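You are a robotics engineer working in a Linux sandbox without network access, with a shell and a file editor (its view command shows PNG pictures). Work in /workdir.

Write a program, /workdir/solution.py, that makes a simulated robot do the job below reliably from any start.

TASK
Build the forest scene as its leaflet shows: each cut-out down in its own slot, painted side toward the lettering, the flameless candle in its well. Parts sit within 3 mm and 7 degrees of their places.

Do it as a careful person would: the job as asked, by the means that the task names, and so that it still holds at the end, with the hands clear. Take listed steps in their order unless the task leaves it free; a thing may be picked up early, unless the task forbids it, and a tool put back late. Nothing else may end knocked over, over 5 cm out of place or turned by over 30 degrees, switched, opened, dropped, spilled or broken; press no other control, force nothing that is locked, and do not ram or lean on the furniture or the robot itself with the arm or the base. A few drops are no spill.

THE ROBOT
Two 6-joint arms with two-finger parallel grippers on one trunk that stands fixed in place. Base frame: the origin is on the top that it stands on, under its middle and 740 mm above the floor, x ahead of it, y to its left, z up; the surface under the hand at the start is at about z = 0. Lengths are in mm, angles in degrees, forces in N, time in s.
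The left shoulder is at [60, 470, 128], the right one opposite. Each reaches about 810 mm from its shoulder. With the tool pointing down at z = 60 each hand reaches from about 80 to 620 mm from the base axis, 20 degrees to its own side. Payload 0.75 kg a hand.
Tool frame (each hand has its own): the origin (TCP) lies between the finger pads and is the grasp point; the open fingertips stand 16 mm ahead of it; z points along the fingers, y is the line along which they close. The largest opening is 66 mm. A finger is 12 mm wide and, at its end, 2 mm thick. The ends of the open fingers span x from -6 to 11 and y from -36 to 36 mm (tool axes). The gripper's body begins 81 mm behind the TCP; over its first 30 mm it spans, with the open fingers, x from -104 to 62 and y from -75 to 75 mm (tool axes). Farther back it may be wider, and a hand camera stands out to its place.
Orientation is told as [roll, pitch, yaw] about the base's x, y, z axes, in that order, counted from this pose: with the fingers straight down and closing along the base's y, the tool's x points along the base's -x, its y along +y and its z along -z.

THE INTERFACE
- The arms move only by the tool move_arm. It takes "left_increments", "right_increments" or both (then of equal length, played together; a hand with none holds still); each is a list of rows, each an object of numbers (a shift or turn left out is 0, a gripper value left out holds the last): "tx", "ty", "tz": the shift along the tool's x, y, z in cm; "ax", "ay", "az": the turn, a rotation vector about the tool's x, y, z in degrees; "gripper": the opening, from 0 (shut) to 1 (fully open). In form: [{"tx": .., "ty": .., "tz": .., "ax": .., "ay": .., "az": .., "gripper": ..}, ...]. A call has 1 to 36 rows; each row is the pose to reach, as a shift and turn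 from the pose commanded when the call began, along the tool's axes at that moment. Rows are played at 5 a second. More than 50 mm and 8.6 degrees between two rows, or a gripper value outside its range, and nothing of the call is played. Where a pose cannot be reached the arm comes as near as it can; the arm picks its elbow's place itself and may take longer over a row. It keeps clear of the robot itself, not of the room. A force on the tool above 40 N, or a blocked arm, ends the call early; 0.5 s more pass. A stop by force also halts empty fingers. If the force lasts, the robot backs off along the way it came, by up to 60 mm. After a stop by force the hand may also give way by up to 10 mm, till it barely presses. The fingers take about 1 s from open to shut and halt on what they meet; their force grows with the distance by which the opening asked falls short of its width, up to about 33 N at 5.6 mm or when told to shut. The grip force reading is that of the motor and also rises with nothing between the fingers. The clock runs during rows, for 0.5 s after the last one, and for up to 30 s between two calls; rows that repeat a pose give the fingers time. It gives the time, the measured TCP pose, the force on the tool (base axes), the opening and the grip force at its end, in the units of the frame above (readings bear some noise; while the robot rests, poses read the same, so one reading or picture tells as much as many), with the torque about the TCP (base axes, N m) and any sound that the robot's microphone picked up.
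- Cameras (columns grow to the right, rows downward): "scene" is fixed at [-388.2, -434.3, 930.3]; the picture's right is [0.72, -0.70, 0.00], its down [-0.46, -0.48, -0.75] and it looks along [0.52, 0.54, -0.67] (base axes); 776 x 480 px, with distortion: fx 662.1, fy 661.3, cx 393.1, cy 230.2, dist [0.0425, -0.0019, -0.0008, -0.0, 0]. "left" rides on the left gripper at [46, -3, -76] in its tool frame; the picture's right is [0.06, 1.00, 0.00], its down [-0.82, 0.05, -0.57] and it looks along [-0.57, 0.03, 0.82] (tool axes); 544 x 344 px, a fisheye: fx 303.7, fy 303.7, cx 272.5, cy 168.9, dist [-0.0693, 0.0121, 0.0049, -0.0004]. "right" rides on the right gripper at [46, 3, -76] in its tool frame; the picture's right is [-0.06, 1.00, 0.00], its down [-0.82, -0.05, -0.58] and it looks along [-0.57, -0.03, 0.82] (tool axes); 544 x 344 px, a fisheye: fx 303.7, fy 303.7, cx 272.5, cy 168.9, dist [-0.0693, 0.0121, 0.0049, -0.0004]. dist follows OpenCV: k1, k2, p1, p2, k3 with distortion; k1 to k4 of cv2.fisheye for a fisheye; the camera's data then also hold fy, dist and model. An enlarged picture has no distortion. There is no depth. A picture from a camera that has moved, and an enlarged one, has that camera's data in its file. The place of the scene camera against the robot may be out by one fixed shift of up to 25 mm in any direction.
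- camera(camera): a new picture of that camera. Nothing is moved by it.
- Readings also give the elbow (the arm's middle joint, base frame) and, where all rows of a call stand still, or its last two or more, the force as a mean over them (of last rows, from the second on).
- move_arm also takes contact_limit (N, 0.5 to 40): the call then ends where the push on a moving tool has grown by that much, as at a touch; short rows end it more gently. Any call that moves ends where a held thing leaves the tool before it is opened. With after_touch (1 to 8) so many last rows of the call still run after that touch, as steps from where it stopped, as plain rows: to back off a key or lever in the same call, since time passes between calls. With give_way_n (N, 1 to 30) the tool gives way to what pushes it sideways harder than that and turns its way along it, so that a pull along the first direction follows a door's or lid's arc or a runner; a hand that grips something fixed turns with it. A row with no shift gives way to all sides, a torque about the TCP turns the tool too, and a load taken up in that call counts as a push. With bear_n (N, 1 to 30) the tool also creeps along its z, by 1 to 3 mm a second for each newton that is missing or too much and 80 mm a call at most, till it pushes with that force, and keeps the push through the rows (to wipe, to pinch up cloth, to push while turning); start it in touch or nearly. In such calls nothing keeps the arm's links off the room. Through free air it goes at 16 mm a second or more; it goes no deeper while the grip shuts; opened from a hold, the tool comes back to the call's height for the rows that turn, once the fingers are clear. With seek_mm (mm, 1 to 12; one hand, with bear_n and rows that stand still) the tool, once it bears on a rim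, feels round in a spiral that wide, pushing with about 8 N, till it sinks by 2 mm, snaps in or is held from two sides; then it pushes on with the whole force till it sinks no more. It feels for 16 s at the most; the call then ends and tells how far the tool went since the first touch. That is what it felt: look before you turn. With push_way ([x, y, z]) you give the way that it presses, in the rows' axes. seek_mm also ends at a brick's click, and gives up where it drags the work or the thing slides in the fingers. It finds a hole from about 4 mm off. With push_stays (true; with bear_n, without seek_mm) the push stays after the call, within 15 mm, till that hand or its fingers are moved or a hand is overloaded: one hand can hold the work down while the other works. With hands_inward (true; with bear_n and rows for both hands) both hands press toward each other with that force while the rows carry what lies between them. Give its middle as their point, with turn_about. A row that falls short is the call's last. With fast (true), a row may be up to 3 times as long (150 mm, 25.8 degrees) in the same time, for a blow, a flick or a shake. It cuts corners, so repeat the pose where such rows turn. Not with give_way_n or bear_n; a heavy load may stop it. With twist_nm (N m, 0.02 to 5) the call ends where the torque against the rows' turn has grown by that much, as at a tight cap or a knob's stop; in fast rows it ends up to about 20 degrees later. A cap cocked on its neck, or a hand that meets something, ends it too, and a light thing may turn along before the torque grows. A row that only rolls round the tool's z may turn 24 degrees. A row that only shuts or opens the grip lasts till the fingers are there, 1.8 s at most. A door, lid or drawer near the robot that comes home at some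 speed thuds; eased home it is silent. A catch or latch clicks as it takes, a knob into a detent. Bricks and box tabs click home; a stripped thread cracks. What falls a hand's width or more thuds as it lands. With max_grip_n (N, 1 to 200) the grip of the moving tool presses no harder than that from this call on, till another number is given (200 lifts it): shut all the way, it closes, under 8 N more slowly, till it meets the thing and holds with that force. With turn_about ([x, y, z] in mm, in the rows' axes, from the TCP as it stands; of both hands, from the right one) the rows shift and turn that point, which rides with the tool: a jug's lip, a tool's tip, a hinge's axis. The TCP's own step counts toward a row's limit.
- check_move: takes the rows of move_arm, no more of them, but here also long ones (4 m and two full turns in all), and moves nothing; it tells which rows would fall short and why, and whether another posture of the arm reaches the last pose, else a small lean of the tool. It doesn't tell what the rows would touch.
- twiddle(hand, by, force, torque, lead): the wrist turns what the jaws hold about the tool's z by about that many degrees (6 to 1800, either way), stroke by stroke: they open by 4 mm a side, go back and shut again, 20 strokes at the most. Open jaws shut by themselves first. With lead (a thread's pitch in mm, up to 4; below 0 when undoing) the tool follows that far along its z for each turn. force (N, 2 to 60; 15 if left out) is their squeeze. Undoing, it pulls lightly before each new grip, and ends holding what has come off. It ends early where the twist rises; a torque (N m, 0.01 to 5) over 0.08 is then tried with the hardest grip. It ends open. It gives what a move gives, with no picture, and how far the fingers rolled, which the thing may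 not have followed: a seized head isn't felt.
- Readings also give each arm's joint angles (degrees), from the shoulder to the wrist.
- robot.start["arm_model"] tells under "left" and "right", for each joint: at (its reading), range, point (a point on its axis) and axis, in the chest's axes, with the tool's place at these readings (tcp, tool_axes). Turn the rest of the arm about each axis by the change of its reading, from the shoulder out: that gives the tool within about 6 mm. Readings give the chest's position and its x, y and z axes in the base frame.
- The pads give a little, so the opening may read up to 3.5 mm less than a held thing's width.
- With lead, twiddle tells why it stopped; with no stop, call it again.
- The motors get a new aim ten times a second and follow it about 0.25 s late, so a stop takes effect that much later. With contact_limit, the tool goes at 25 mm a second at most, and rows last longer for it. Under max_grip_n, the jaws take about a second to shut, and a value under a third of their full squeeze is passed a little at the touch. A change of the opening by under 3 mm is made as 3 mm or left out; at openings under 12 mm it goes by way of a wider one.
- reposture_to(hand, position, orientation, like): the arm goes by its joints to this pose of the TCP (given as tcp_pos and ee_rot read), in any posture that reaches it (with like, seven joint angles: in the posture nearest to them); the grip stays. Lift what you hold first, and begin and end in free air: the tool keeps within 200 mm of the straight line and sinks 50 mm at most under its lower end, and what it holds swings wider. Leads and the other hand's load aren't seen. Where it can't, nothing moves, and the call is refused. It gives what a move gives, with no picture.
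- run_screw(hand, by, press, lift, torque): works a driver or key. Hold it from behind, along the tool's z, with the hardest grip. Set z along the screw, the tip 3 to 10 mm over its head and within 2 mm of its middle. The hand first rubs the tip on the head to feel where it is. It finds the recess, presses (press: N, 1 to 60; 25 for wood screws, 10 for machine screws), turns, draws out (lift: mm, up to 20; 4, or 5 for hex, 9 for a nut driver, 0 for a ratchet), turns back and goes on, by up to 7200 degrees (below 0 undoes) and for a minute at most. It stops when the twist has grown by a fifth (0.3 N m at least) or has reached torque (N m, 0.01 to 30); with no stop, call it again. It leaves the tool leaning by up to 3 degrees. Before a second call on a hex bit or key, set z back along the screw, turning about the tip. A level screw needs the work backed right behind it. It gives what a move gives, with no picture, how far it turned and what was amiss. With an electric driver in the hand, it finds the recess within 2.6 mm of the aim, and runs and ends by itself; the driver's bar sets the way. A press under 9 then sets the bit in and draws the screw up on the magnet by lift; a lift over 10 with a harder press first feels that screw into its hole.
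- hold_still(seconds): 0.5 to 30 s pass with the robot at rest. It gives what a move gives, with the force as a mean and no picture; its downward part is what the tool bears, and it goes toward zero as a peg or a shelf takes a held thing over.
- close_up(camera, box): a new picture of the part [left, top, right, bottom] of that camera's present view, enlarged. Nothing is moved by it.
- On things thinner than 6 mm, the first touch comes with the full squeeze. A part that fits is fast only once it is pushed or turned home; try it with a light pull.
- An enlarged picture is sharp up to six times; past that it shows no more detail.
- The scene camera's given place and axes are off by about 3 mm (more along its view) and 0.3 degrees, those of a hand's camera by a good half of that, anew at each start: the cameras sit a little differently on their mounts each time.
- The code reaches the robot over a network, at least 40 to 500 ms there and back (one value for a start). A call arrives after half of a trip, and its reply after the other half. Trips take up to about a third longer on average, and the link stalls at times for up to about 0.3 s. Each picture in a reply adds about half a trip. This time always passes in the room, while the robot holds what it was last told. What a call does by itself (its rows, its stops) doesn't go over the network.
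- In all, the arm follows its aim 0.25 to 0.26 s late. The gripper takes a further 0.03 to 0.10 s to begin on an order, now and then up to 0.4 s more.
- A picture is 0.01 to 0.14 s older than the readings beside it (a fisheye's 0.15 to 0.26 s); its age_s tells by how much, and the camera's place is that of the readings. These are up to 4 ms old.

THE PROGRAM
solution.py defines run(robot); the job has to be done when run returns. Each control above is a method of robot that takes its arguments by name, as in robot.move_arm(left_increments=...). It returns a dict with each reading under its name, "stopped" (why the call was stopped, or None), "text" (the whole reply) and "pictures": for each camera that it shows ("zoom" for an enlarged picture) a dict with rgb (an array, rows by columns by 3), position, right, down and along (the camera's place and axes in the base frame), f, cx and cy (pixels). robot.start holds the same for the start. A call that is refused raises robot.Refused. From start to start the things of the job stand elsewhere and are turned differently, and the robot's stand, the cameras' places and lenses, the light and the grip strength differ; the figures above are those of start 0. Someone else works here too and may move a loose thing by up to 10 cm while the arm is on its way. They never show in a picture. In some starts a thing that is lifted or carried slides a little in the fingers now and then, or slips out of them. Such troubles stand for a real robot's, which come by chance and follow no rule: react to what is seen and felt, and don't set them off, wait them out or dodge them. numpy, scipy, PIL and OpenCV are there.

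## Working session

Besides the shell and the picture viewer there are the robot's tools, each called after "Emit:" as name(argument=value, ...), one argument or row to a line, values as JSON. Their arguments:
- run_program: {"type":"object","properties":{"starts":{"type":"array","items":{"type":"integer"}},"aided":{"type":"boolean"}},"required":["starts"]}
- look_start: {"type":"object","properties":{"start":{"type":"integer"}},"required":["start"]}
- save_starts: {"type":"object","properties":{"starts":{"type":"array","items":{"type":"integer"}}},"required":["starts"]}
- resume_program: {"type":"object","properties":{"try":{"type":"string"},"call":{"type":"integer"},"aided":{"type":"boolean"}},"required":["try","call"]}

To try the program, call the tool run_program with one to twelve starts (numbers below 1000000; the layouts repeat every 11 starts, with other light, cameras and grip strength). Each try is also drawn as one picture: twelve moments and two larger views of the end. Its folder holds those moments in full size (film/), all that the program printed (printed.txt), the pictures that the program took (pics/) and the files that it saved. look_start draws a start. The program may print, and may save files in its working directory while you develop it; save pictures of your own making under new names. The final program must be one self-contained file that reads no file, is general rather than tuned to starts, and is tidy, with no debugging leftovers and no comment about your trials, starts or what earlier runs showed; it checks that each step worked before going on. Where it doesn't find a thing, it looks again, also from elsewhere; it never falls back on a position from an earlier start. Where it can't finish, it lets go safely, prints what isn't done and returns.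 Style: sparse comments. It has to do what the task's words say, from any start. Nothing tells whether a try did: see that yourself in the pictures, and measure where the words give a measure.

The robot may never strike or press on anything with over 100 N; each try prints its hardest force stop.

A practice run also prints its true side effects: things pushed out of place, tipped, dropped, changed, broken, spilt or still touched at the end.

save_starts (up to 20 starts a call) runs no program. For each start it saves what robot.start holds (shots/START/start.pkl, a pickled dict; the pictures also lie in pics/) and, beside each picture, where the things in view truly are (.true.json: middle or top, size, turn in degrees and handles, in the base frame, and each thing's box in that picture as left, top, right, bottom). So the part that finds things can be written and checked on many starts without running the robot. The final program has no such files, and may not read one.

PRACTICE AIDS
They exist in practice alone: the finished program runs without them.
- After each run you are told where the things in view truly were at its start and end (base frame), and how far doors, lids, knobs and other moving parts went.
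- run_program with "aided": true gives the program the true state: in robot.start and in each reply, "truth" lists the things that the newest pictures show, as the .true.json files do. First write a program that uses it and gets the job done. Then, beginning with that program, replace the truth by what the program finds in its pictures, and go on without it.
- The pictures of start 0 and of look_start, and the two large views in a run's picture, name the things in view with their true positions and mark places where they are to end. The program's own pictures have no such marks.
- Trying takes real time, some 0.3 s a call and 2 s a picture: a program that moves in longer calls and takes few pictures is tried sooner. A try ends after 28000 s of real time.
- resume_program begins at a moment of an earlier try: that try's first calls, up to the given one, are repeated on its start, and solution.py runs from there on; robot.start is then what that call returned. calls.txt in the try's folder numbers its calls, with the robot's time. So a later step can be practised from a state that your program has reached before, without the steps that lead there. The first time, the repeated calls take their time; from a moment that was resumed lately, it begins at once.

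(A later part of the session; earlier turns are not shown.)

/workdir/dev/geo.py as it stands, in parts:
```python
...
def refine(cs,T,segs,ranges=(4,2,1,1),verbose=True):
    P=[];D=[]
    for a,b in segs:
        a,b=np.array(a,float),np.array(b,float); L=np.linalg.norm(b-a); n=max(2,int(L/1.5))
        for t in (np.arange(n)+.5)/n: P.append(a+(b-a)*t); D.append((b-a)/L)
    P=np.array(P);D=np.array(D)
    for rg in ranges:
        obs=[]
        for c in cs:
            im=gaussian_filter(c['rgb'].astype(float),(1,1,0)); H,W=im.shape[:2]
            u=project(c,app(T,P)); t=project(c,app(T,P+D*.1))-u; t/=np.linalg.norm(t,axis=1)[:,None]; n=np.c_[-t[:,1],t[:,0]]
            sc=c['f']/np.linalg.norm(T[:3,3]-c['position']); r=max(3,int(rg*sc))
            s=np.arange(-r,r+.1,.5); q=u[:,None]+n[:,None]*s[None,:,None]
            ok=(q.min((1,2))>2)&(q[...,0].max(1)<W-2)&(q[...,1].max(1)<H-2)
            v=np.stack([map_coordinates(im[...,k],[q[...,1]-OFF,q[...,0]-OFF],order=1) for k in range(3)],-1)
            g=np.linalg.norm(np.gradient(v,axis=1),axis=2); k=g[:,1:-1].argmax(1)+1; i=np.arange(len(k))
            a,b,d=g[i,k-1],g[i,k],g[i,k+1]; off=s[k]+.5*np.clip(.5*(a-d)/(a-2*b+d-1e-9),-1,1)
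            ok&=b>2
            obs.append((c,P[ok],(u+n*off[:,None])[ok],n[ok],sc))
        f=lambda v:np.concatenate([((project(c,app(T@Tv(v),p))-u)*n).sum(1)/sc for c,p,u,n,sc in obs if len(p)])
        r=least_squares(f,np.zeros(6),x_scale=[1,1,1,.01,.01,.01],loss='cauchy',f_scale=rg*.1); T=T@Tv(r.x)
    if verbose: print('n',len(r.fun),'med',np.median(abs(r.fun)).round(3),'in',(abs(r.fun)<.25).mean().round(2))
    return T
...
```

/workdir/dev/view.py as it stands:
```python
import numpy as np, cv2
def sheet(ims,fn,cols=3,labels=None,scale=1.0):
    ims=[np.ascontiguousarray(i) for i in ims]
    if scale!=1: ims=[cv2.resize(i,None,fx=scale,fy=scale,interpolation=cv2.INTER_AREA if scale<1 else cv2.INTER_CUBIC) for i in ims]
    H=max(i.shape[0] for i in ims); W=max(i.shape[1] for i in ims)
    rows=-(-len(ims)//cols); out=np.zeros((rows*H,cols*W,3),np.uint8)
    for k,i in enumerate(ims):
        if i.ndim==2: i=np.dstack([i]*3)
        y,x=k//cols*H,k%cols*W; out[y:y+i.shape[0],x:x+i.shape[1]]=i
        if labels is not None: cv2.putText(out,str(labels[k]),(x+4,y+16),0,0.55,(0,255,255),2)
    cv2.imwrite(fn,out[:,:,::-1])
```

View /tmp/a.png

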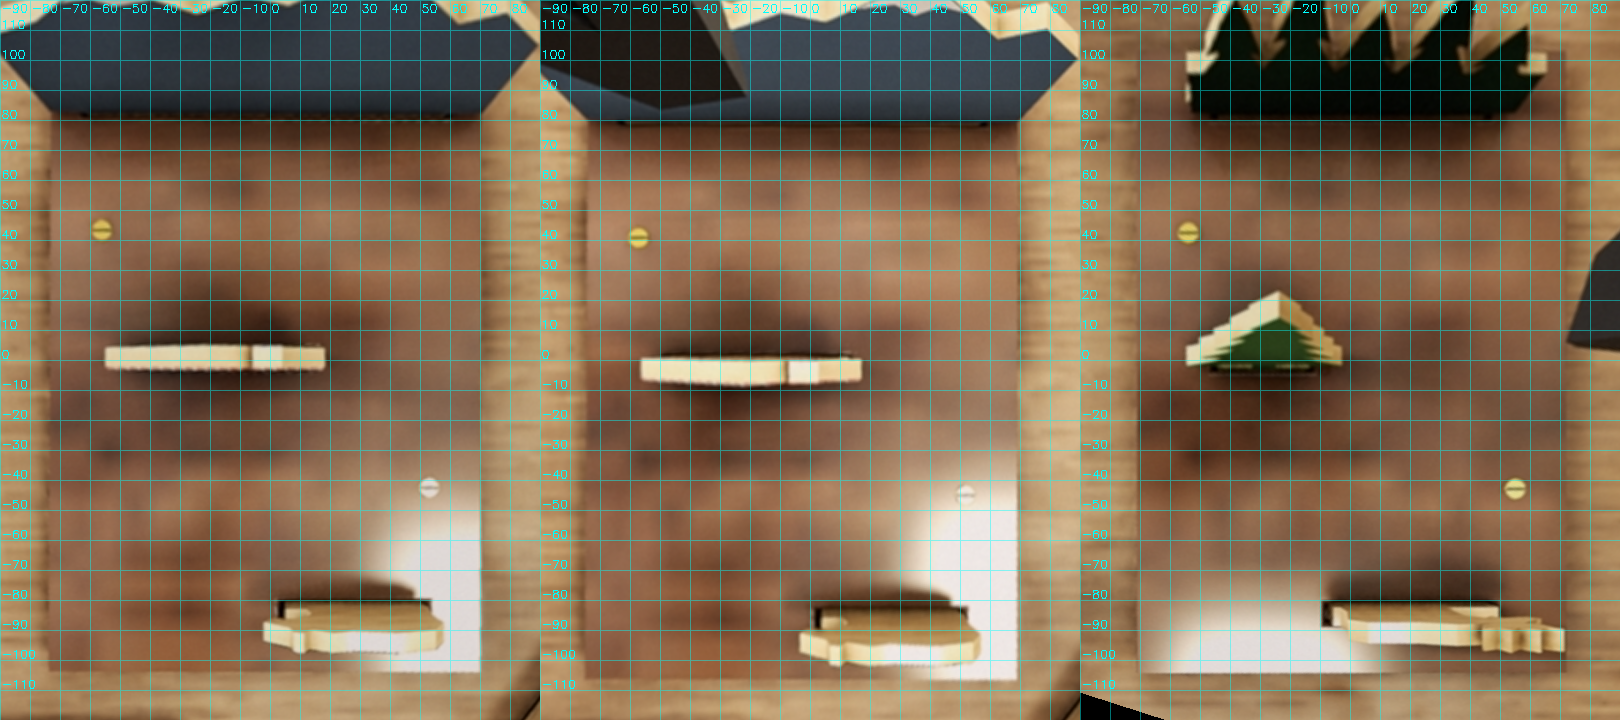

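```bash
mkdir -p /workdir/src; cd /workdir; cat > src/a_geometry.py <<'EOF'
"""Builds the forest scene: six cut-outs into their slots and the candle into its well.

Units are mm and degrees. Poses are 4x4 matrices in the robot's base frame.
"""
import cv2
import numpy as np
from scipy.optimize import least_squares
from scipy.spatial.transform import Rotation

inv, norm = np.linalg.inv, np.linalg.norm


class Trouble(Exception):
    """A step did not work."""


# ---------------------------------------------------------------- poses

def pose(R, p=(0, 0, 0)):
    T = np.eye(4)
    T[:3, :3], T[:3, 3] = R, p
    return T


def shift(x, y, z):
    return pose(np.eye(3), (x, y, z))


def turn(axis, degrees):
    c, s = np.cos(np.radians(degrees)), np.sin(np.radians(degrees))
    i, j = {"x": (1, 2), "y": (2, 0), "z": (0, 1)}[axis]
    T = np.eye(4)
    T[i, i], T[i, j], T[j, i], T[j, j] = c, -s, s, c
    return T


def twist(v):
    return pose(Rotation.from_rotvec(v[3:], degrees=True).as_matrix(), v[:3])


def untwist(T):
    return np.r_[T[:3, 3], Rotation.from_matrix(T[:3, :3]).as_rotvec(degrees=True)]


def apply(T, P):
    return np.asarray(P, float) @ T[:3, :3].T + T[:3, 3]


def unit(v):
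    return v / (norm(v, axis=-1, keepdims=True) + 1e-12)


def yaw_of(T):
    return np.degrees(np.arctan2(T[1, 0], T[0, 0]))


def tilt_of(T):
    return np.degrees(np.arccos(np.clip(T[2, 2], -1, 1)))


def level(T, z):
    return shift(T[0, 3], T[1, 3], z) @ turn("z", yaw_of(T))


def between(A, B, t):
    return A @ twist(untwist(inv(A) @ B) * t)


# ---------------------------------------------------------------- shapes

class Prism:
    """A polygon drawn out from low to high along one axis."""

    def __init__(self, outline, axis, low, high):
        self.outline = np.array(outline, float)
        self.axis, self.low, self.high = axis, low, high
        self.plane = [k for k in range(3) if k != axis]
        self.box = np.array([self.lift(self.outline.min(0), low), self.lift(self.outline.max(0), high)])
        self.origin = self.outline.min(0) - 20
        w, h = ((self.outline.max(0) + 20 - self.origin) * 4).astype(int)
        mask = np.zeros((h + 1, w + 1), np.uint8)
        cv2.fillPoly(mask, [np.round((self.outline - self.origin) * 4).astype(np.int32)], 1)
        self.field = (cv2.distanceTransform(1 - mask, cv2.DIST_L2, 5) - cv2.distanceTransform(mask, cv2.DIST_L2, 5)) / 4

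    def lift(self, flat, height):
        return np.insert(np.asarray(flat, float), self.axis, height, axis=-1)

    def flat_distance(self, flat):
        u = (flat - self.origin) * 4
        c = np.clip(u, 0, np.array(self.field.shape[::-1]) - 1)
        k = np.round(c).astype(int)
        return self.field[k[..., 1], k[..., 0]] + norm(u - c, axis=-1) / 4

    def distance(self, P):
        a = self.flat_distance(P[..., self.plane])
        b = np.maximum(self.low - P[..., self.axis], P[..., self.axis] - self.high)
        return np.hypot(np.maximum(a, 0), np.maximum(b, 0)) + np.minimum(np.maximum(a, b), 0)

    def hides(self, eye, P, margin):
        ray = eye - P + 1e-9
        a, b = (self.box[0] - margin - P) / ray, (self.box[1] + margin - P) / ray
        near, far = np.minimum(a, b).max(1).clip(0, 1), np.maximum(a, b).min(1).clip(0, 1)
        hit = far > near
        t = near[hit, None] + (far - near)[hit, None] * np.linspace(0.01, 0.99, 32)
        hit[hit] = (self.distance(P[hit, None] + ray[hit, None] * t[..., None]) < margin).any(1)
        return hit

    def points(self, step):
        """Points all over its surface."""
        rim = np.vstack([spaced(a, b, step) for a, b in sides(self.outline)] + [self.outline])
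        lo, hi = self.outline.min(0), self.outline.max(0)
        grid = np.mgrid[lo[0]:hi[0]:2 * step, lo[1]:hi[1]:2 * step].reshape(2, -1).T
        grid = grid[self.flat_distance(grid) < 0]
        heights = np.linspace(self.low, self.high, int((self.high - self.low) / (2 * step)) + 2)
        return np.vstack([self.lift(rim, h) for h in heights] + [self.lift(grid, h) for h in (self.low, self.high)])


def sides(outline):
    outline = np.asarray(outline, float)
    return list(zip(outline, np.roll(outline, -1, 0)))


def spaced(a, b, step):
    n = max(1, round(norm(b - a) / step))
    return a + (b - a) * ((np.arange(n) + 0.5) / n)[:, None]


def rectangle(x, y, half_x, half_y):
    return [(x - half_x, y - half_y), (x + half_x, y - half_y), (x + half_x, y + half_y), (x - half_x, y + half_y)]


def circle(x, y, radius, corners=24, phase=0.0):
    a = (np.arange(corners) + phase) * 2 * np.pi / corners
    return np.c_[x + radius * np.cos(a), y + radius * np.sin(a)]


class Edges:
    """Points on a thing's edges, with the normals of the faces that meet there and the side that is darker."""

    def __init__(self, rows=()):
        self.rows = list(rows)

    def add(self, a, b, faces, step=2.0, weight=1.0, dark=(0, 0, 0)):
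        a, b = np.asarray(a, float), np.asarray(b, float)
        points = spaced(a, b, step)
        for p in points:
            self.rows.append(np.r_[p, unit(b - a), faces[0], faces[1], dark, weight * norm(b - a) / len(points)])
        return self

    def table(self, T=np.eye(4)):
        table = np.array(self.rows)
        table[:, 3:15] = (table[:, 3:15].reshape(-1, 4, 3) @ T[:3, :3].T).reshape(-1, 12)
        table[:, :3] = apply(T, table[:, :3])
        return table


class Model:
    """A rigid thing: its edges, and the solids (prism, pose) that it is made of."""

    def __init__(self, edges, solids):
        self.edges, self.solids = edges, solids

    def at(self, T):
        return [(prism, T @ S) for prism, S in self.solids]

    def plus(self, other, T, weight=1.0):
        moved = Edges(other.edges).table(T)
        moved[:, 15] *= weight
        return Model(np.vstack([self.edges, moved]), self.solids + other.at(T))


def outward(a, b):
    return unit(np.array([b[1] - a[1], a[0] - b[0]]))


def plate(outline):
    """A cut-out: x to the right as seen from the painted side, y into it, z up from the foot of its tab."""
    prism, edges = Prism(outline, 1, -THICK / 2, THICK / 2), Edges()
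    rim = sides(outline)
    for (a, b), (_, c) in zip(rim, rim[1:] + rim[:1]):
        n, m = prism.lift(outward(a, b), 0), prism.lift(outward(b, c), 0)
        for y in (-THICK / 2, THICK / 2):
            edges.add(prism.lift(a, y), prism.lift(b, y), (n, (0, np.sign(y), 0)))
        if n @ m < 0.95:
            edges.add(prism.lift(b, -2.2), prism.lift(b, 2.2), (n, m), step=1.1, weight=2)
    return Model(edges.table(), [(prism, np.eye(4))])


def board(half_x, half_y, height, holes, hole_weight=1.0):
    """A block with chamfered holes; its frame lies in the middle of its top."""
    outline, up, edges = rectangle(0, 0, half_x, half_y), np.array([0, 0, 1.0]), Edges()
    for a, b in sides(outline):
        edges.add(np.r_[a, 0], np.r_[b, 0], (up, up), step=2.5)
    for hole in holes:
        for a, b in sides(hole):
            n = np.r_[outward(a, b), 0]
            slope = unit(up - n)
            edges.add(np.r_[a, -CHAMFER], np.r_[b, -CHAMFER], (slope, slope), weight=hole_weight, dark=-n)
            edges.add(np.r_[a, 0] + CHAMFER * n, np.r_[b, 0] + CHAMFER * n, (up, up), 4, 0.3 * hole_weight)
    return Model(edges.table(), [(Prism(outline, 2, -height, -CHAMFER - 0.3), np.eye(4))])


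# ---------------------------------------------------------------- the kit

THICK, TAB_DEPTH, CHAMFER = 6.0, 12.0, 1.0
BASE_TOP, RACK_TOP, RACK_FLOOR = 30.0, 17.0, 6.0
FIR_HALF = [(15, 0), (15, 18), (4, 18), (4, 24), (25, 22), (10, 41), (20, 39), (8, 57.5), (15, 56), (5.5, 74),
            (10.5, 73), (4, 91), (6, 89.5)]
OUTLINES = {
    "mountain": [(-60, 0), (60, 0), (60, 14), (72, 14), (72, 86), (58, 110), (48, 102), (26, 142), (6, 114), (-4, 120),
                 (-16, 108), (-38, 130), (-56, 102), (-72, 90), (-72, 14), (-60, 14)],
    "forest": [(-45, 0), (45, 0), (45, 14), (54, 14), (54, 44), (46.3, 44), (43.2, 50), (47, 48), (39, 74), (31, 48),
               (34.8, 50), (31.9, 44), (29.4, 44), (23.2, 60.9), (27, 59), (19, 96), (11, 59), (14.8, 60.9), (8.6, 44),
               (7.6, 44), (3.1, 53.9), (7, 51.9), (-1, 82), (-9, 51.9), (-5.1, 53.9), (-9.7, 44), (-16.7, 64.6),
               (-13, 62.7), (-21, 104), (-29, 62.7), (-25.2, 64.6), (-31.6, 46), (-35.7, 56.5), (-32, 54.6), (-40, 88),
               (-48, 54.6), (-44.3, 56.5), (-49.5, 44), (-54, 44), (-54, 14), (-45, 14)],
    "fir": FIR_HALF + [(0, 106)] + [(-x, z) for x, z in FIR_HALF[::-1]],
    "cabin": [(-30, 0), (30, 0), (30, 18), (27, 18), (27, 44.6), (33, 44), (20, 58), (20, 71), (12, 71), (12, 66.5),
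              (0, 78), (-33, 44), (-27, 44.6), (-27, 18), (-30, 18)],
    "moose": [(-27, 0), (27, 0), (27, 18), (10, 18), (11, 36), (16, 43), (19, 38), (21, 44), (29, 41), (32, 45),
              (24, 54), (28, 58), (31, 67), (26, 63), (24, 69), (20, 63), (16, 69), (14, 63), (9, 66), (11, 58),
              (14.5, 55), (4, 57), (-6, 53), (-21, 53), (-26, 47), (-24, 28), (-25, 18), (-27, 18)],
    "bear": [(-23, 0), (23, 0), (23, 14), (24, 14), (24, 26), (26, 35), (22, 44), (10, 48), (-3, 46), (-9, 48),
             (-16, 44), (-18, 47.5), (-21, 47.5), (-22, 42), (-30, 35), (-28, 31), (-17, 30), (-15, 24), (-16, 18),
             (-23, 18)],
}
ORDER = ["mountain", "candle", "forest", "fir", "cabin", "moose", "bear"]
PLACES = {"mountain": (0, 54), "candle": (58, 18), "forest": (-32, 18), "fir": (-62, -18), "cabin": (52, -18),
          "moose": (-35, -54), "bear": (45, -54)}
RACKS = [{"mountain": (0, 85), "cabin": (-15, 0), "bear": (30, -85)},
         {"forest": (0, 85), "fir": (-30, 0), "moose": (20, -85)}]
HALF_TAB = {name: max(x for x, z in outline if z == 0) for name, outline in OUTLINES.items()}
PARTS = {name: plate(outline) for name, outline in OUTLINES.items()}


def slot(name, x, y):
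    return rectangle(x, y, HALF_TAB[name] + 0.6, THICK / 2 + 0.35)


BASE = board(95, 70, BASE_TOP, [slot(name, *PLACES[name]) for name in OUTLINES]
             + [circle(*PLACES["candle"], 20.1, 16, 0.5)])
RACK_BOARDS = [board(71.6, 103.35, RACK_TOP, [slot(name, *xy) for name, xy in rack.items()], 0.3) for rack in RACKS]


def in_rack(name):
    """The number of a cut-out's rack, and its pose there."""
    k = next(k for k, rack in enumerate(RACKS) if name in rack)
    return k, shift(*RACKS[k][name], RACK_FLOOR - RACK_TOP)


def in_base(name):
    return shift(*PLACES[name], -TAB_DEPTH)
EOF
cat > src/b_vision.py <<'EOF'


# ---------------------------------------------------------------- pictures

class View:
    """A picture and its camera. Pixels in the mask show the robot's own fingers."""

    def __init__(self, picture, correction=np.eye(4)):
        self.data, self.rgb = picture, np.asarray(picture["rgb"])
        axes = Rotation.from_matrix(np.c_[picture["right"], picture["down"], picture["along"]]).as_matrix()
        self.T = correction @ pose(axes, picture["position"])
        self.size = np.array(self.rgb.shape[1::-1])
        self.mask = np.zeros(self.rgb.shape[:2], np.uint8)
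        self.blurs = {}

    @property
    def eye(self):
        return self.T[:3, 3]

    def project(self, P):
        c = self.data
        x, y, z = np.moveaxis((np.asarray(P, float) - self.eye) @ self.T[:3, :3], -1, 0)
        if c.get("model") == "fisheye":
            r = np.hypot(x, y) + 1e-9
            t, k = np.arctan2(r, z), c["dist"]
            s = t * (1 + k[0] * t ** 2 + k[1] * t ** 4 + k[2] * t ** 6 + k[3] * t ** 8) / r
            u, v = x * s, y * s
        else:
            z = np.maximum(z, 1.0)
            u, v = x / z, y / z
            if "dist" in c:
                k, r2 = c["dist"], np.minimum(u * u + v * v, 1.5)
                s = 1 + k[0] * r2 + k[1] * r2 ** 2 + k[4] * r2 ** 3
                u, v = (u * s + 2 * k[2] * u * v + k[3] * (r2 + 2 * u * u),
                        v * s + 2 * k[3] * u * v + k[2] * (r2 + 2 * v * v))
        return np.stack([c["cx"] - 0.5 + c["f"] * u, c["cy"] - 0.5 + c.get("fy", c["f"]) * v], -1)

    def shows(self, u, border=3):
        k = np.clip(np.round(u), 0, self.size - 1).astype(int)
        return ((u >= border) & (u < self.size - border)).all(-1) & (self.mask[k[..., 1], k[..., 0]] == 0)

    def sample(self, u, blur=0.7):
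        if blur not in self.blurs:
            self.blurs[blur] = cv2.GaussianBlur(self.rgb.astype(np.float32), (0, 0), blur)
        return cv2.remap(self.blurs[blur], np.ascontiguousarray(u, np.float32), None, cv2.INTER_LINEAR,
                         borderMode=cv2.BORDER_REPLICATE)

    def cover(self, P):
        cv2.fillConvexPoly(self.mask, cv2.convexHull(self.project(P).clip(-4000, 4000).astype(np.int32)), 1)

    def flatten(self, T, half_x, half_y, step):
        """The plane z = 0 of T as seen from above, and where it is in view."""
        x, y = np.meshgrid(np.arange(-half_x, half_x + step / 2, step), np.arange(-half_y, half_y + step / 2, step))
        u = self.project(apply(T, np.stack([x, y, 0 * x], -1)))
        pixels = step * self.data["f"] / norm(T[:3, 3] - self.eye)
        return self.sample(u, 0.7 if pixels < 3 else 1.5), self.shows(u)


def hidden(solids, eye, P, margin):
    out = np.zeros(len(P), bool)
    for prism, T in solids:
        back = inv(T)
        out |= prism.hides(apply(back, eye), apply(back, P), margin)
    return out


def seen_edges(view, model, T, blockers, margin=0.8):
    """The model's edge points in view: their rows, pixels, normals in the picture, and pixels per mm."""
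    e = model.edges
    P = apply(T, e[:, :3])
    u = view.project(P)
    ray = unit(apply(inv(T), view.eye) - e[:, :3])
    ok = view.shows(u) & (np.maximum((ray * e[:, 6:9]).sum(1), (ray * e[:, 9:12]).sum(1)) > 0.02)
    ok &= np.abs((ray * e[:, 3:6]).sum(1)) < 0.97
    ok[ok] = ~hidden(model.at(T), view.eye, P[ok], -0.35)
    ok[ok] = ~hidden(blockers, view.eye, P[ok], margin)
    e, P, u = e[ok], P[ok], u[ok]
    slope = np.stack([view.project(P + 0.1 * T[:3, k]) - u for k in range(3)], -1) * 10
    along = unit(np.einsum("nij,nj->ni", slope, e[:, 3:6]))
    normal = np.c_[-along[:, 1], along[:, 0]]
    return e, u, normal, np.einsum("ni,nij->nj", normal, slope)


def find_edges(view, model, T, blockers, spread):
    """Looks across each edge point for the nearest steps in colour: how far off they are and how clear."""
    e, u, normal, push = seen_edges(view, model, T, blockers)
    if not len(e):
        return None
    scale = norm(push, axis=1)
    sigma = np.hypot(spread, 0.45 / scale)
    step = np.maximum(0.5, sigma * scale / 5)
    offsets = np.arange(-17, 18) * step[:, None]
    line = u[:, None] + normal[:, None] * offsets[..., None]
    blur = 0.7 if np.median(step) < 1.2 else 1.5 if np.median(step) < 2.5 else 3.0
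    aside = (np.c_[normal[:, 1], -normal[:, 0]] * np.clip(0.4 * scale, 1, 3)[:, None])[:, None]
    colour = sum(view.sample(line + k * aside, blur) for k in (-1, 0, 1)) / 3
    change = (colour[:, 2:] - colour[:, :-2]) * (max(blur, 1.1) / step)[:, None, None]
    size = norm(change, axis=2)
    a, b, c = size[:, :-2], size[:, 1:-1], size[:, 2:]
    place = offsets[:, 2:-2] + step[:, None] * np.clip(0.5 * (a - c) / (a - 2 * b + c - 1e-6), -1, 1)
    contrast = b / (5 + 0.075 * colour[:, 2:-2].mean(2))
    clear = contrast ** 3 / (1 + contrast ** 3) * (1 + 0.25 * np.log1p(contrast)) * ((b >= a) & (b > c))
    clear *= view.shows(line[:, 2:-2], 2)
    darker = np.sign((push * e[:, 12:15]).sum(1))
    clear[darker[:, None] * change[:, 1:-1].sum(2) > 0] = 0
    best = np.argsort(-clear * np.exp(-0.2 * (place / (sigma * scale)[:, None]) ** 2), 1)[:, :4]
    place, clear = np.take_along_axis(place, best, 1) / scale[:, None], np.take_along_axis(clear, best, 1)
    push = push / scale[:, None]
    return np.c_[push, np.radians(np.cross(e[:, :3], push))], place, clear, sigma, e[:, 15]


class Fit:
    """A model's pose from its edges. share is the part of the visible edges that was found, length is theirs."""

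    def __init__(self, model, T, views, blockers=(), loose=(5, 3), spreads=(3, 1.5, 0.7, 0.3, 0.15), start=None):
        loose = np.asarray(loose, float)
        prior = loose if loose.ndim == 2 else np.diag(np.repeat(loose, 6 // len(loose)) ** -2.0)
        self.T, self.info, self.share, self.length = T if start is None else start, prior, 0.0, 0.0
        for spread in spreads:
            found = [f for f in (find_edges(view, model, self.T, blockers, spread) for view in views) if f]
            if not found:
                return
            J, place, clear, sigma, length = (np.concatenate(part) for part in zip(*found))
            off, v = untwist(inv(T) @ self.T), np.zeros(6)
            for _ in range(8):
                like = clear * np.exp(-0.5 * ((place - (J @ v)[:, None]) / sigma[:, None]) ** 2)
                total = like.sum(1)
                w = total / (total + 0.2) * length / 8 / sigma ** 2
                self.info = J.T @ (J * w[:, None]) + prior
                v = np.linalg.solve(self.info, J.T @ (w * (like * place).sum(1) / (total + 1e-9)) - prior @ off)
            self.T = self.T @ twist(v)
        near = np.abs(place - (J @ v)[:, None]) < 1.5 * sigma[:, None] + 0.15
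        self.length = length.sum()
        self.share = (np.minimum((clear * near).max(1) / 0.6, 1) * length).sum() / self.length
        self.cov = inv(self.info)


def search(view, model, around, reach, yaws, step=2.0, count=1):
    """The best matches of a model's top edges in the plane of a pose, over shifts and turns."""
    e = model.edges[(np.abs(model.edges[:, 2]) <= CHAMFER + 0.1) & (np.abs(model.edges[:, 5]) < 0.1)]
    half = int(norm(e[:, :2], axis=1).max() / step) + 4
    span = [(int(r / step) + half) * step for r in np.broadcast_to(reach, 2)]
    image, ok = view.flatten(around, *span, step)
    image = np.log(image + 20)
    gx, gy = (cv2.Sobel(image, -1, *d, scale=1 / 8) for d in ((1, 0), (0, 1)))
    ok = cv2.erode(ok.astype(np.uint8), np.ones((3, 3)))
    gain = ok / ((gx * gx + gy * gy).sum(2) + 0.06 ** 2)
    size = np.sqrt(3 * gain)
    field = np.dstack([(gx * gx - gy * gy).sum(2) * gain, 2 * (gx * gy).sum(2) * gain,
                       gx.mean(2) * size, gy.mean(2) * size]).astype(np.float32)
    field = cv2.GaussianBlur(field, (0, 0), 0.8) - cv2.GaussianBlur(field, (0, 0), 4)
    hits = []
    for yaw in yaws:
        t = Edges(e).table(turn("z", yaw))
        k = np.round(t[:, :2] / step).astype(int) + half
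        pattern = np.zeros((2 * half + 1, 2 * half + 1, 4), np.float32)
        np.add.at(pattern, (k[:, 1], k[:, 0]),
                  np.c_[t[:, 4] ** 2 - t[:, 3] ** 2, -2 * t[:, 3] * t[:, 4], -t[:, 12:14]] * t[:, 15:])
        score = cv2.matchTemplate(field, pattern, cv2.TM_CCORR) / e[:, 15].sum()
        for _ in range(count):
            _, value, _, (i, j) = cv2.minMaxLoc(score)
            hits.append((value, (i + half) * step - span[0], (j + half) * step - span[1], yaw))
            cv2.circle(score, (i, j), int(20 / step), -1, -1)
    best = []
    for hit in sorted(hits, reverse=True):
        if len(best) < count and all(np.hypot(hit[1] - b[1], hit[2] - b[2]) > 15
                                     or abs((hit[3] - b[3] + 180) % 360 - 180) > 12 for b in best):
            best.append(hit)
    return [around @ shift(x, y, 0) @ turn("z", yaw) for _, x, y, yaw in best]
EOF
cat > dev/lib.py <<'EOF'
import sys,glob,pickle,json,time
sys.path.insert(0,'/workdir/dev')
from view import sheet
for f in sorted(glob.glob('/workdir/src/[a-y]_*.py')): exec(compile(open(f).read(),f,'exec'))
np.set_printoptions(precision=2,suppress=True,linewidth=200)
def load(n): return pickle.load(open(glob.glob(f'/workdir/runs/{n}*/log.pkl')[0],'rb'))
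def pic(log,i): return list(log[i][2]['pictures'].values())[0]
def start(s):
    st=pickle.load(open(f'/workdir/shots/{s}/start.pkl','rb')); th={}
    for c in ['scene','left','right']:
        for x in json.load(open(f'/workdir/shots/{s}/pics/000_{c}.true.json'))['things']: th[x['name']]=x
    return st,th
def show(T): return f'{T[:3,3]} rpy {Rotation.from_matrix(T[:3,:3]).as_euler("xyz",degrees=True)}'
def overlay(view,model,T,blockers=(),im=None,col=(0,255,0)):
    if im is None:
        im=view.rgb.copy(); 
        cs,_=cv2.findContours(view.mask,cv2.RETR_LIST,cv2.CHAIN_APPROX_SIMPLE); cv2.drawContours(im,cs,-1,(255,0,255),1)
    e,u,n,p=seen_edges(view,model,T,blockers)
    for x in u: cv2.circle(im,(int(x[0]*16),int(x[1]*16)),10,col,-1,cv2.LINE_AA,4)
    return im
EOF
cat > /tmp/t.py <<'EOF'
exec(open('/workdir/dev/lib.py').read())
def full(k):
    m=RACK_BOARDS[k]
    for n in RACKS[k]: m=m.plus(PARTS[n],in_rack(n)[1],0.6)
    return m
F=[full(0),full(1)]
for s in range(20):
    st,th=start(s); v=View(st['pictures']['scene']); t0=time.time()
    c=search(v,BASE,shift(250,0,30),(300,550),range(0,360,4),2.5,3)
    fs=[Fit(BASE,T,[v],loose=(20,20,20,.4,.4,4)) for T in c]
    b=th['slotted scene base']; f=max(fs,key=lambda f:f.share)
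    print(s,'base',np.array([f.share for f in fs]),f.T[:3,3]-b['centre']-[0,0,15],round((yaw_of(f.T)-b['yaw']+180)%360-180,1),round(time.time()-t0,1))
    c=search(v,board(71.6,103.35,17,[]),shift(250,0,17),(300,550),range(0,180,3),2.5,8)
    for k in (0,1):
        fs=[Fit(F[k],T@turn('z',a),[v],loose=(20,20,20,.4,.4,4),spreads=(4,2,1,.3)) for T in c for a in (0,180)]
        fs.sort(key=lambda f:-f.share*min(1,f.length/800)); f=fs[0]; y=th[['mountain cut-out','forest cut-out'][k]]['centre'][1]
        print('     rack',k,np.array([f.share for f in fs[:4]]),f.T[:3,3]-[290,y,17],round((yaw_of(f.T)+90+180)%360-180,1),round(time.time()-t0,1))
EOF
python3 /tmp/t.py
```

```text
0 base [0.93 0.72 0.59] [13.9   8.18 -3.39] 0.3 1.5
     rack 0 [0.78 0.78 0.51 0.5 ] [9.95 2.86 0.54] 0.0 3.1
     rack 1 [0.74 0.49 0.45 0.45] [5.07 2.5  7.21] 0.0 3.9
1 base [0.7  0.58 0.47] [-7.42  4.49 -4.6 ] 0.5 1.6
     rack 0 [0.62 0.61 0.58 0.53] [-17.89  11.05   1.22] -0.2 3.2
     rack 1 [0.88 0.57 0.56 0.48] [-9.31 12.15 -0.87] -0.0 3.9
2 base [0.83 0.67 0.63] [ 5.47 -6.66  0.65] -0.2 1.5
     rack 0 [0.54 0.52 0.52 0.52] [  -3.42 -400.74   -6.56] -0.1 3.2
     rack 1 [0.8 0.8 0.5 0.5] [ -0.26 -11.81   5.58] 0.1 3.9
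3 base [0.81 0.64 0.59] [-11.25  -7.4    1.39] 0.5 1.5
     rack 0 [0.82 0.81 0.51 0.51] [-15.51 -12.59   4.31] 0.2 3.1
     rack 1 [0.79 0.48 0.44 0.43] [-17.62 -13.27   8.03] 0.3 3.8
4 base [0.97 0.78 0.61] [-14.53  -2.16  -1.42] 0.3 1.5
     rack 0 [0.84 0.58 0.56 0.54] [-16.55  -9.25   2.64] -0.2 3.2
     rack 1 [0.82 0.51 0.5  0.5 ] [-18.46  -9.43   6.67] 0.2 3.9
5 base [0.84 0.7  0.54] [-5.6   5.63 -3.07] 0.5 1.6
     rack 0 [0.79 0.53 0.48 0.45] [-8.91  1.1  -2.65] 0.0 3.2
     rack 1 [0.79 0.45 0.44 0.43] [-11.04  -0.13   2.79] 0.3 4.1
6 base [0.97 0.77 0.64] [ 0.93 -8.31  8.99] -0.5 1.6
     rack 0 [0.82 0.56 0.55 0.48] [ -2.42 -14.23  15.74] -0.2 3.4
     rack 1 [0.58 0.5  0.48 0.47] [-16.34 -17.64  29.96] -1.1 4.2
7 base [0.98 0.82 0.69] [ -8.97 -10.62   0.19] 0.1 1.6
     rack 0 [0.85 0.55 0.55 0.54] [-11.61 -17.06   2.85] -0.1 3.3
     rack 1 [0.55 0.51 0.51 0.5 ] [-21.96 -18.95   7.16] -0.3 4.0
8 base [0.88 0.72 0.63] [-8.63 13.9   2.76] 0.3 1.6
     rack 0 [0.53 0.52 0.47 0.45] [ -34.19 -398.84   20.23] 0.5 3.3
     rack 1 [0.74 0.74 0.44 0.43] [-19.59   3.76  16.35] 0.3 4.1
9 base [0.99 0.82 0.74] [11.65  4.27 -1.22] -0.4 1.6
     rack 0 [0.86 0.6  0.58 0.57] [ 9.19 -3.68  4.05] 0.0 3.3
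     rack 1 [0.56 0.55 0.51 0.5 ] [ 10.99 427.84 -22.33] 180.0 4.1
10 base [1.  0.8 0.7] [-21.15  -2.09  -4.14] 0.6 1.6
     rack 0 [0.83 0.58 0.56 0.51] [-26.8   -8.57   0.75] 0.2 3.3
     rack 1 [0.76 0.51 0.49 0.49] [-29.47 -10.99  10.17] 0.4 4.0
11 base [0.96 0.77 0.63] [22.26 13.69  1.44] 0.3 1.6
     rack 0 [0.81 0.54 0.51 0.51] [18.21  8.03  7.19] -0.0 3.3
     rack 1 [0.76 0.61 0.49 0.46] [13.58  8.94 12.83] -0.0 4.0
12 base [0.98 0.78 0.62] [-9.   -5.11 -0.35] 0.1 1.6
     rack 0 [0.84 0.58 0.57 0.54] [-10.8  -11.33   3.33] -0.2 3.2
     rack 1 [0.8  0.52 0.51 0.51] [-16.15 -13.46  12.51] -0.0 4.0
13 base [0.96 0.76 0.59] [-16.61  11.62   2.49] -0.1 1.6
     rack 0 [0.81 0.53 0.51 0.5 ] [-20.53   6.04   7.26] -0.0 3.2
     rack 1 [0.82 0.48 0.46 0.46] [-23.35   6.03  10.12] 0.2 4.0
14 base [0.87 0.71 0.56] [-5.34 -9.4   4.76] 0.6 1.5
     rack 0 [0.81 0.56 0.53 0.48] [ -8.01 -12.31   5.5 ] 0.2 3.1
     rack 1 [0.8  0.52 0.48 0.48] [ -9.29 -14.32   8.34] 0.4 3.8
15 base [0.98 0.79 0.67] [ 8.52  6.37 -7.34] -0.1 1.5
     rack 0 [0.86 0.55 0.54 0.53] [ 7.08 -1.76 -5.34] -0.4 3.0
     rack 1 [0.66 0.54 0.51 0.5 ] [-0.52 -7.31  4.1 ] -0.0 3.8
16 base [0.81 0.65 0.5 ] [ 10.24 -13.26   1.34] 0.4 1.6
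     rack 0 [0.76 0.5  0.5  0.49] [  6.96 -17.49   3.32] 0.1 3.2
     rack 1 [0.83 0.55 0.46 0.46] [  1.55 -19.61  11.25] 0.2 3.9
17 base [0.98 0.78 0.64] [ -1.51 -11.6    3.19] -0.4 1.6
     rack 0 [0.82 0.59 0.56 0.55] [ -5.37 -18.18   9.59] -0.1 3.3
     rack 1 [0.81 0.52 0.52 0.52] [-10.37 -20.18  17.47] 0.1 4.1
18 base [0.98 0.8  0.67] [-23.89  -1.86   3.71] 0.2 1.6
     rack 0 [0.74 0.56 0.52 0.49] [-26.87  -6.33   4.91] -0.1 3.3
     rack 1 [0.52 0.46 0.46 0.45] [-42.47 -13.31  11.95] -0.2 4.0
19 base [0.97 0.78 0.62] [  1.88 -12.42  -0.72] 0.1 1.6
     rack 0 [0.86 0.56 0.55 0.52] [ -1.68 -16.54   3.81] 0.1 3.3
     rack 1 [0.84 0.55 0.5  0.5 ] [ -1.71 -13.66   5.9 ] 0.1 4.1
```

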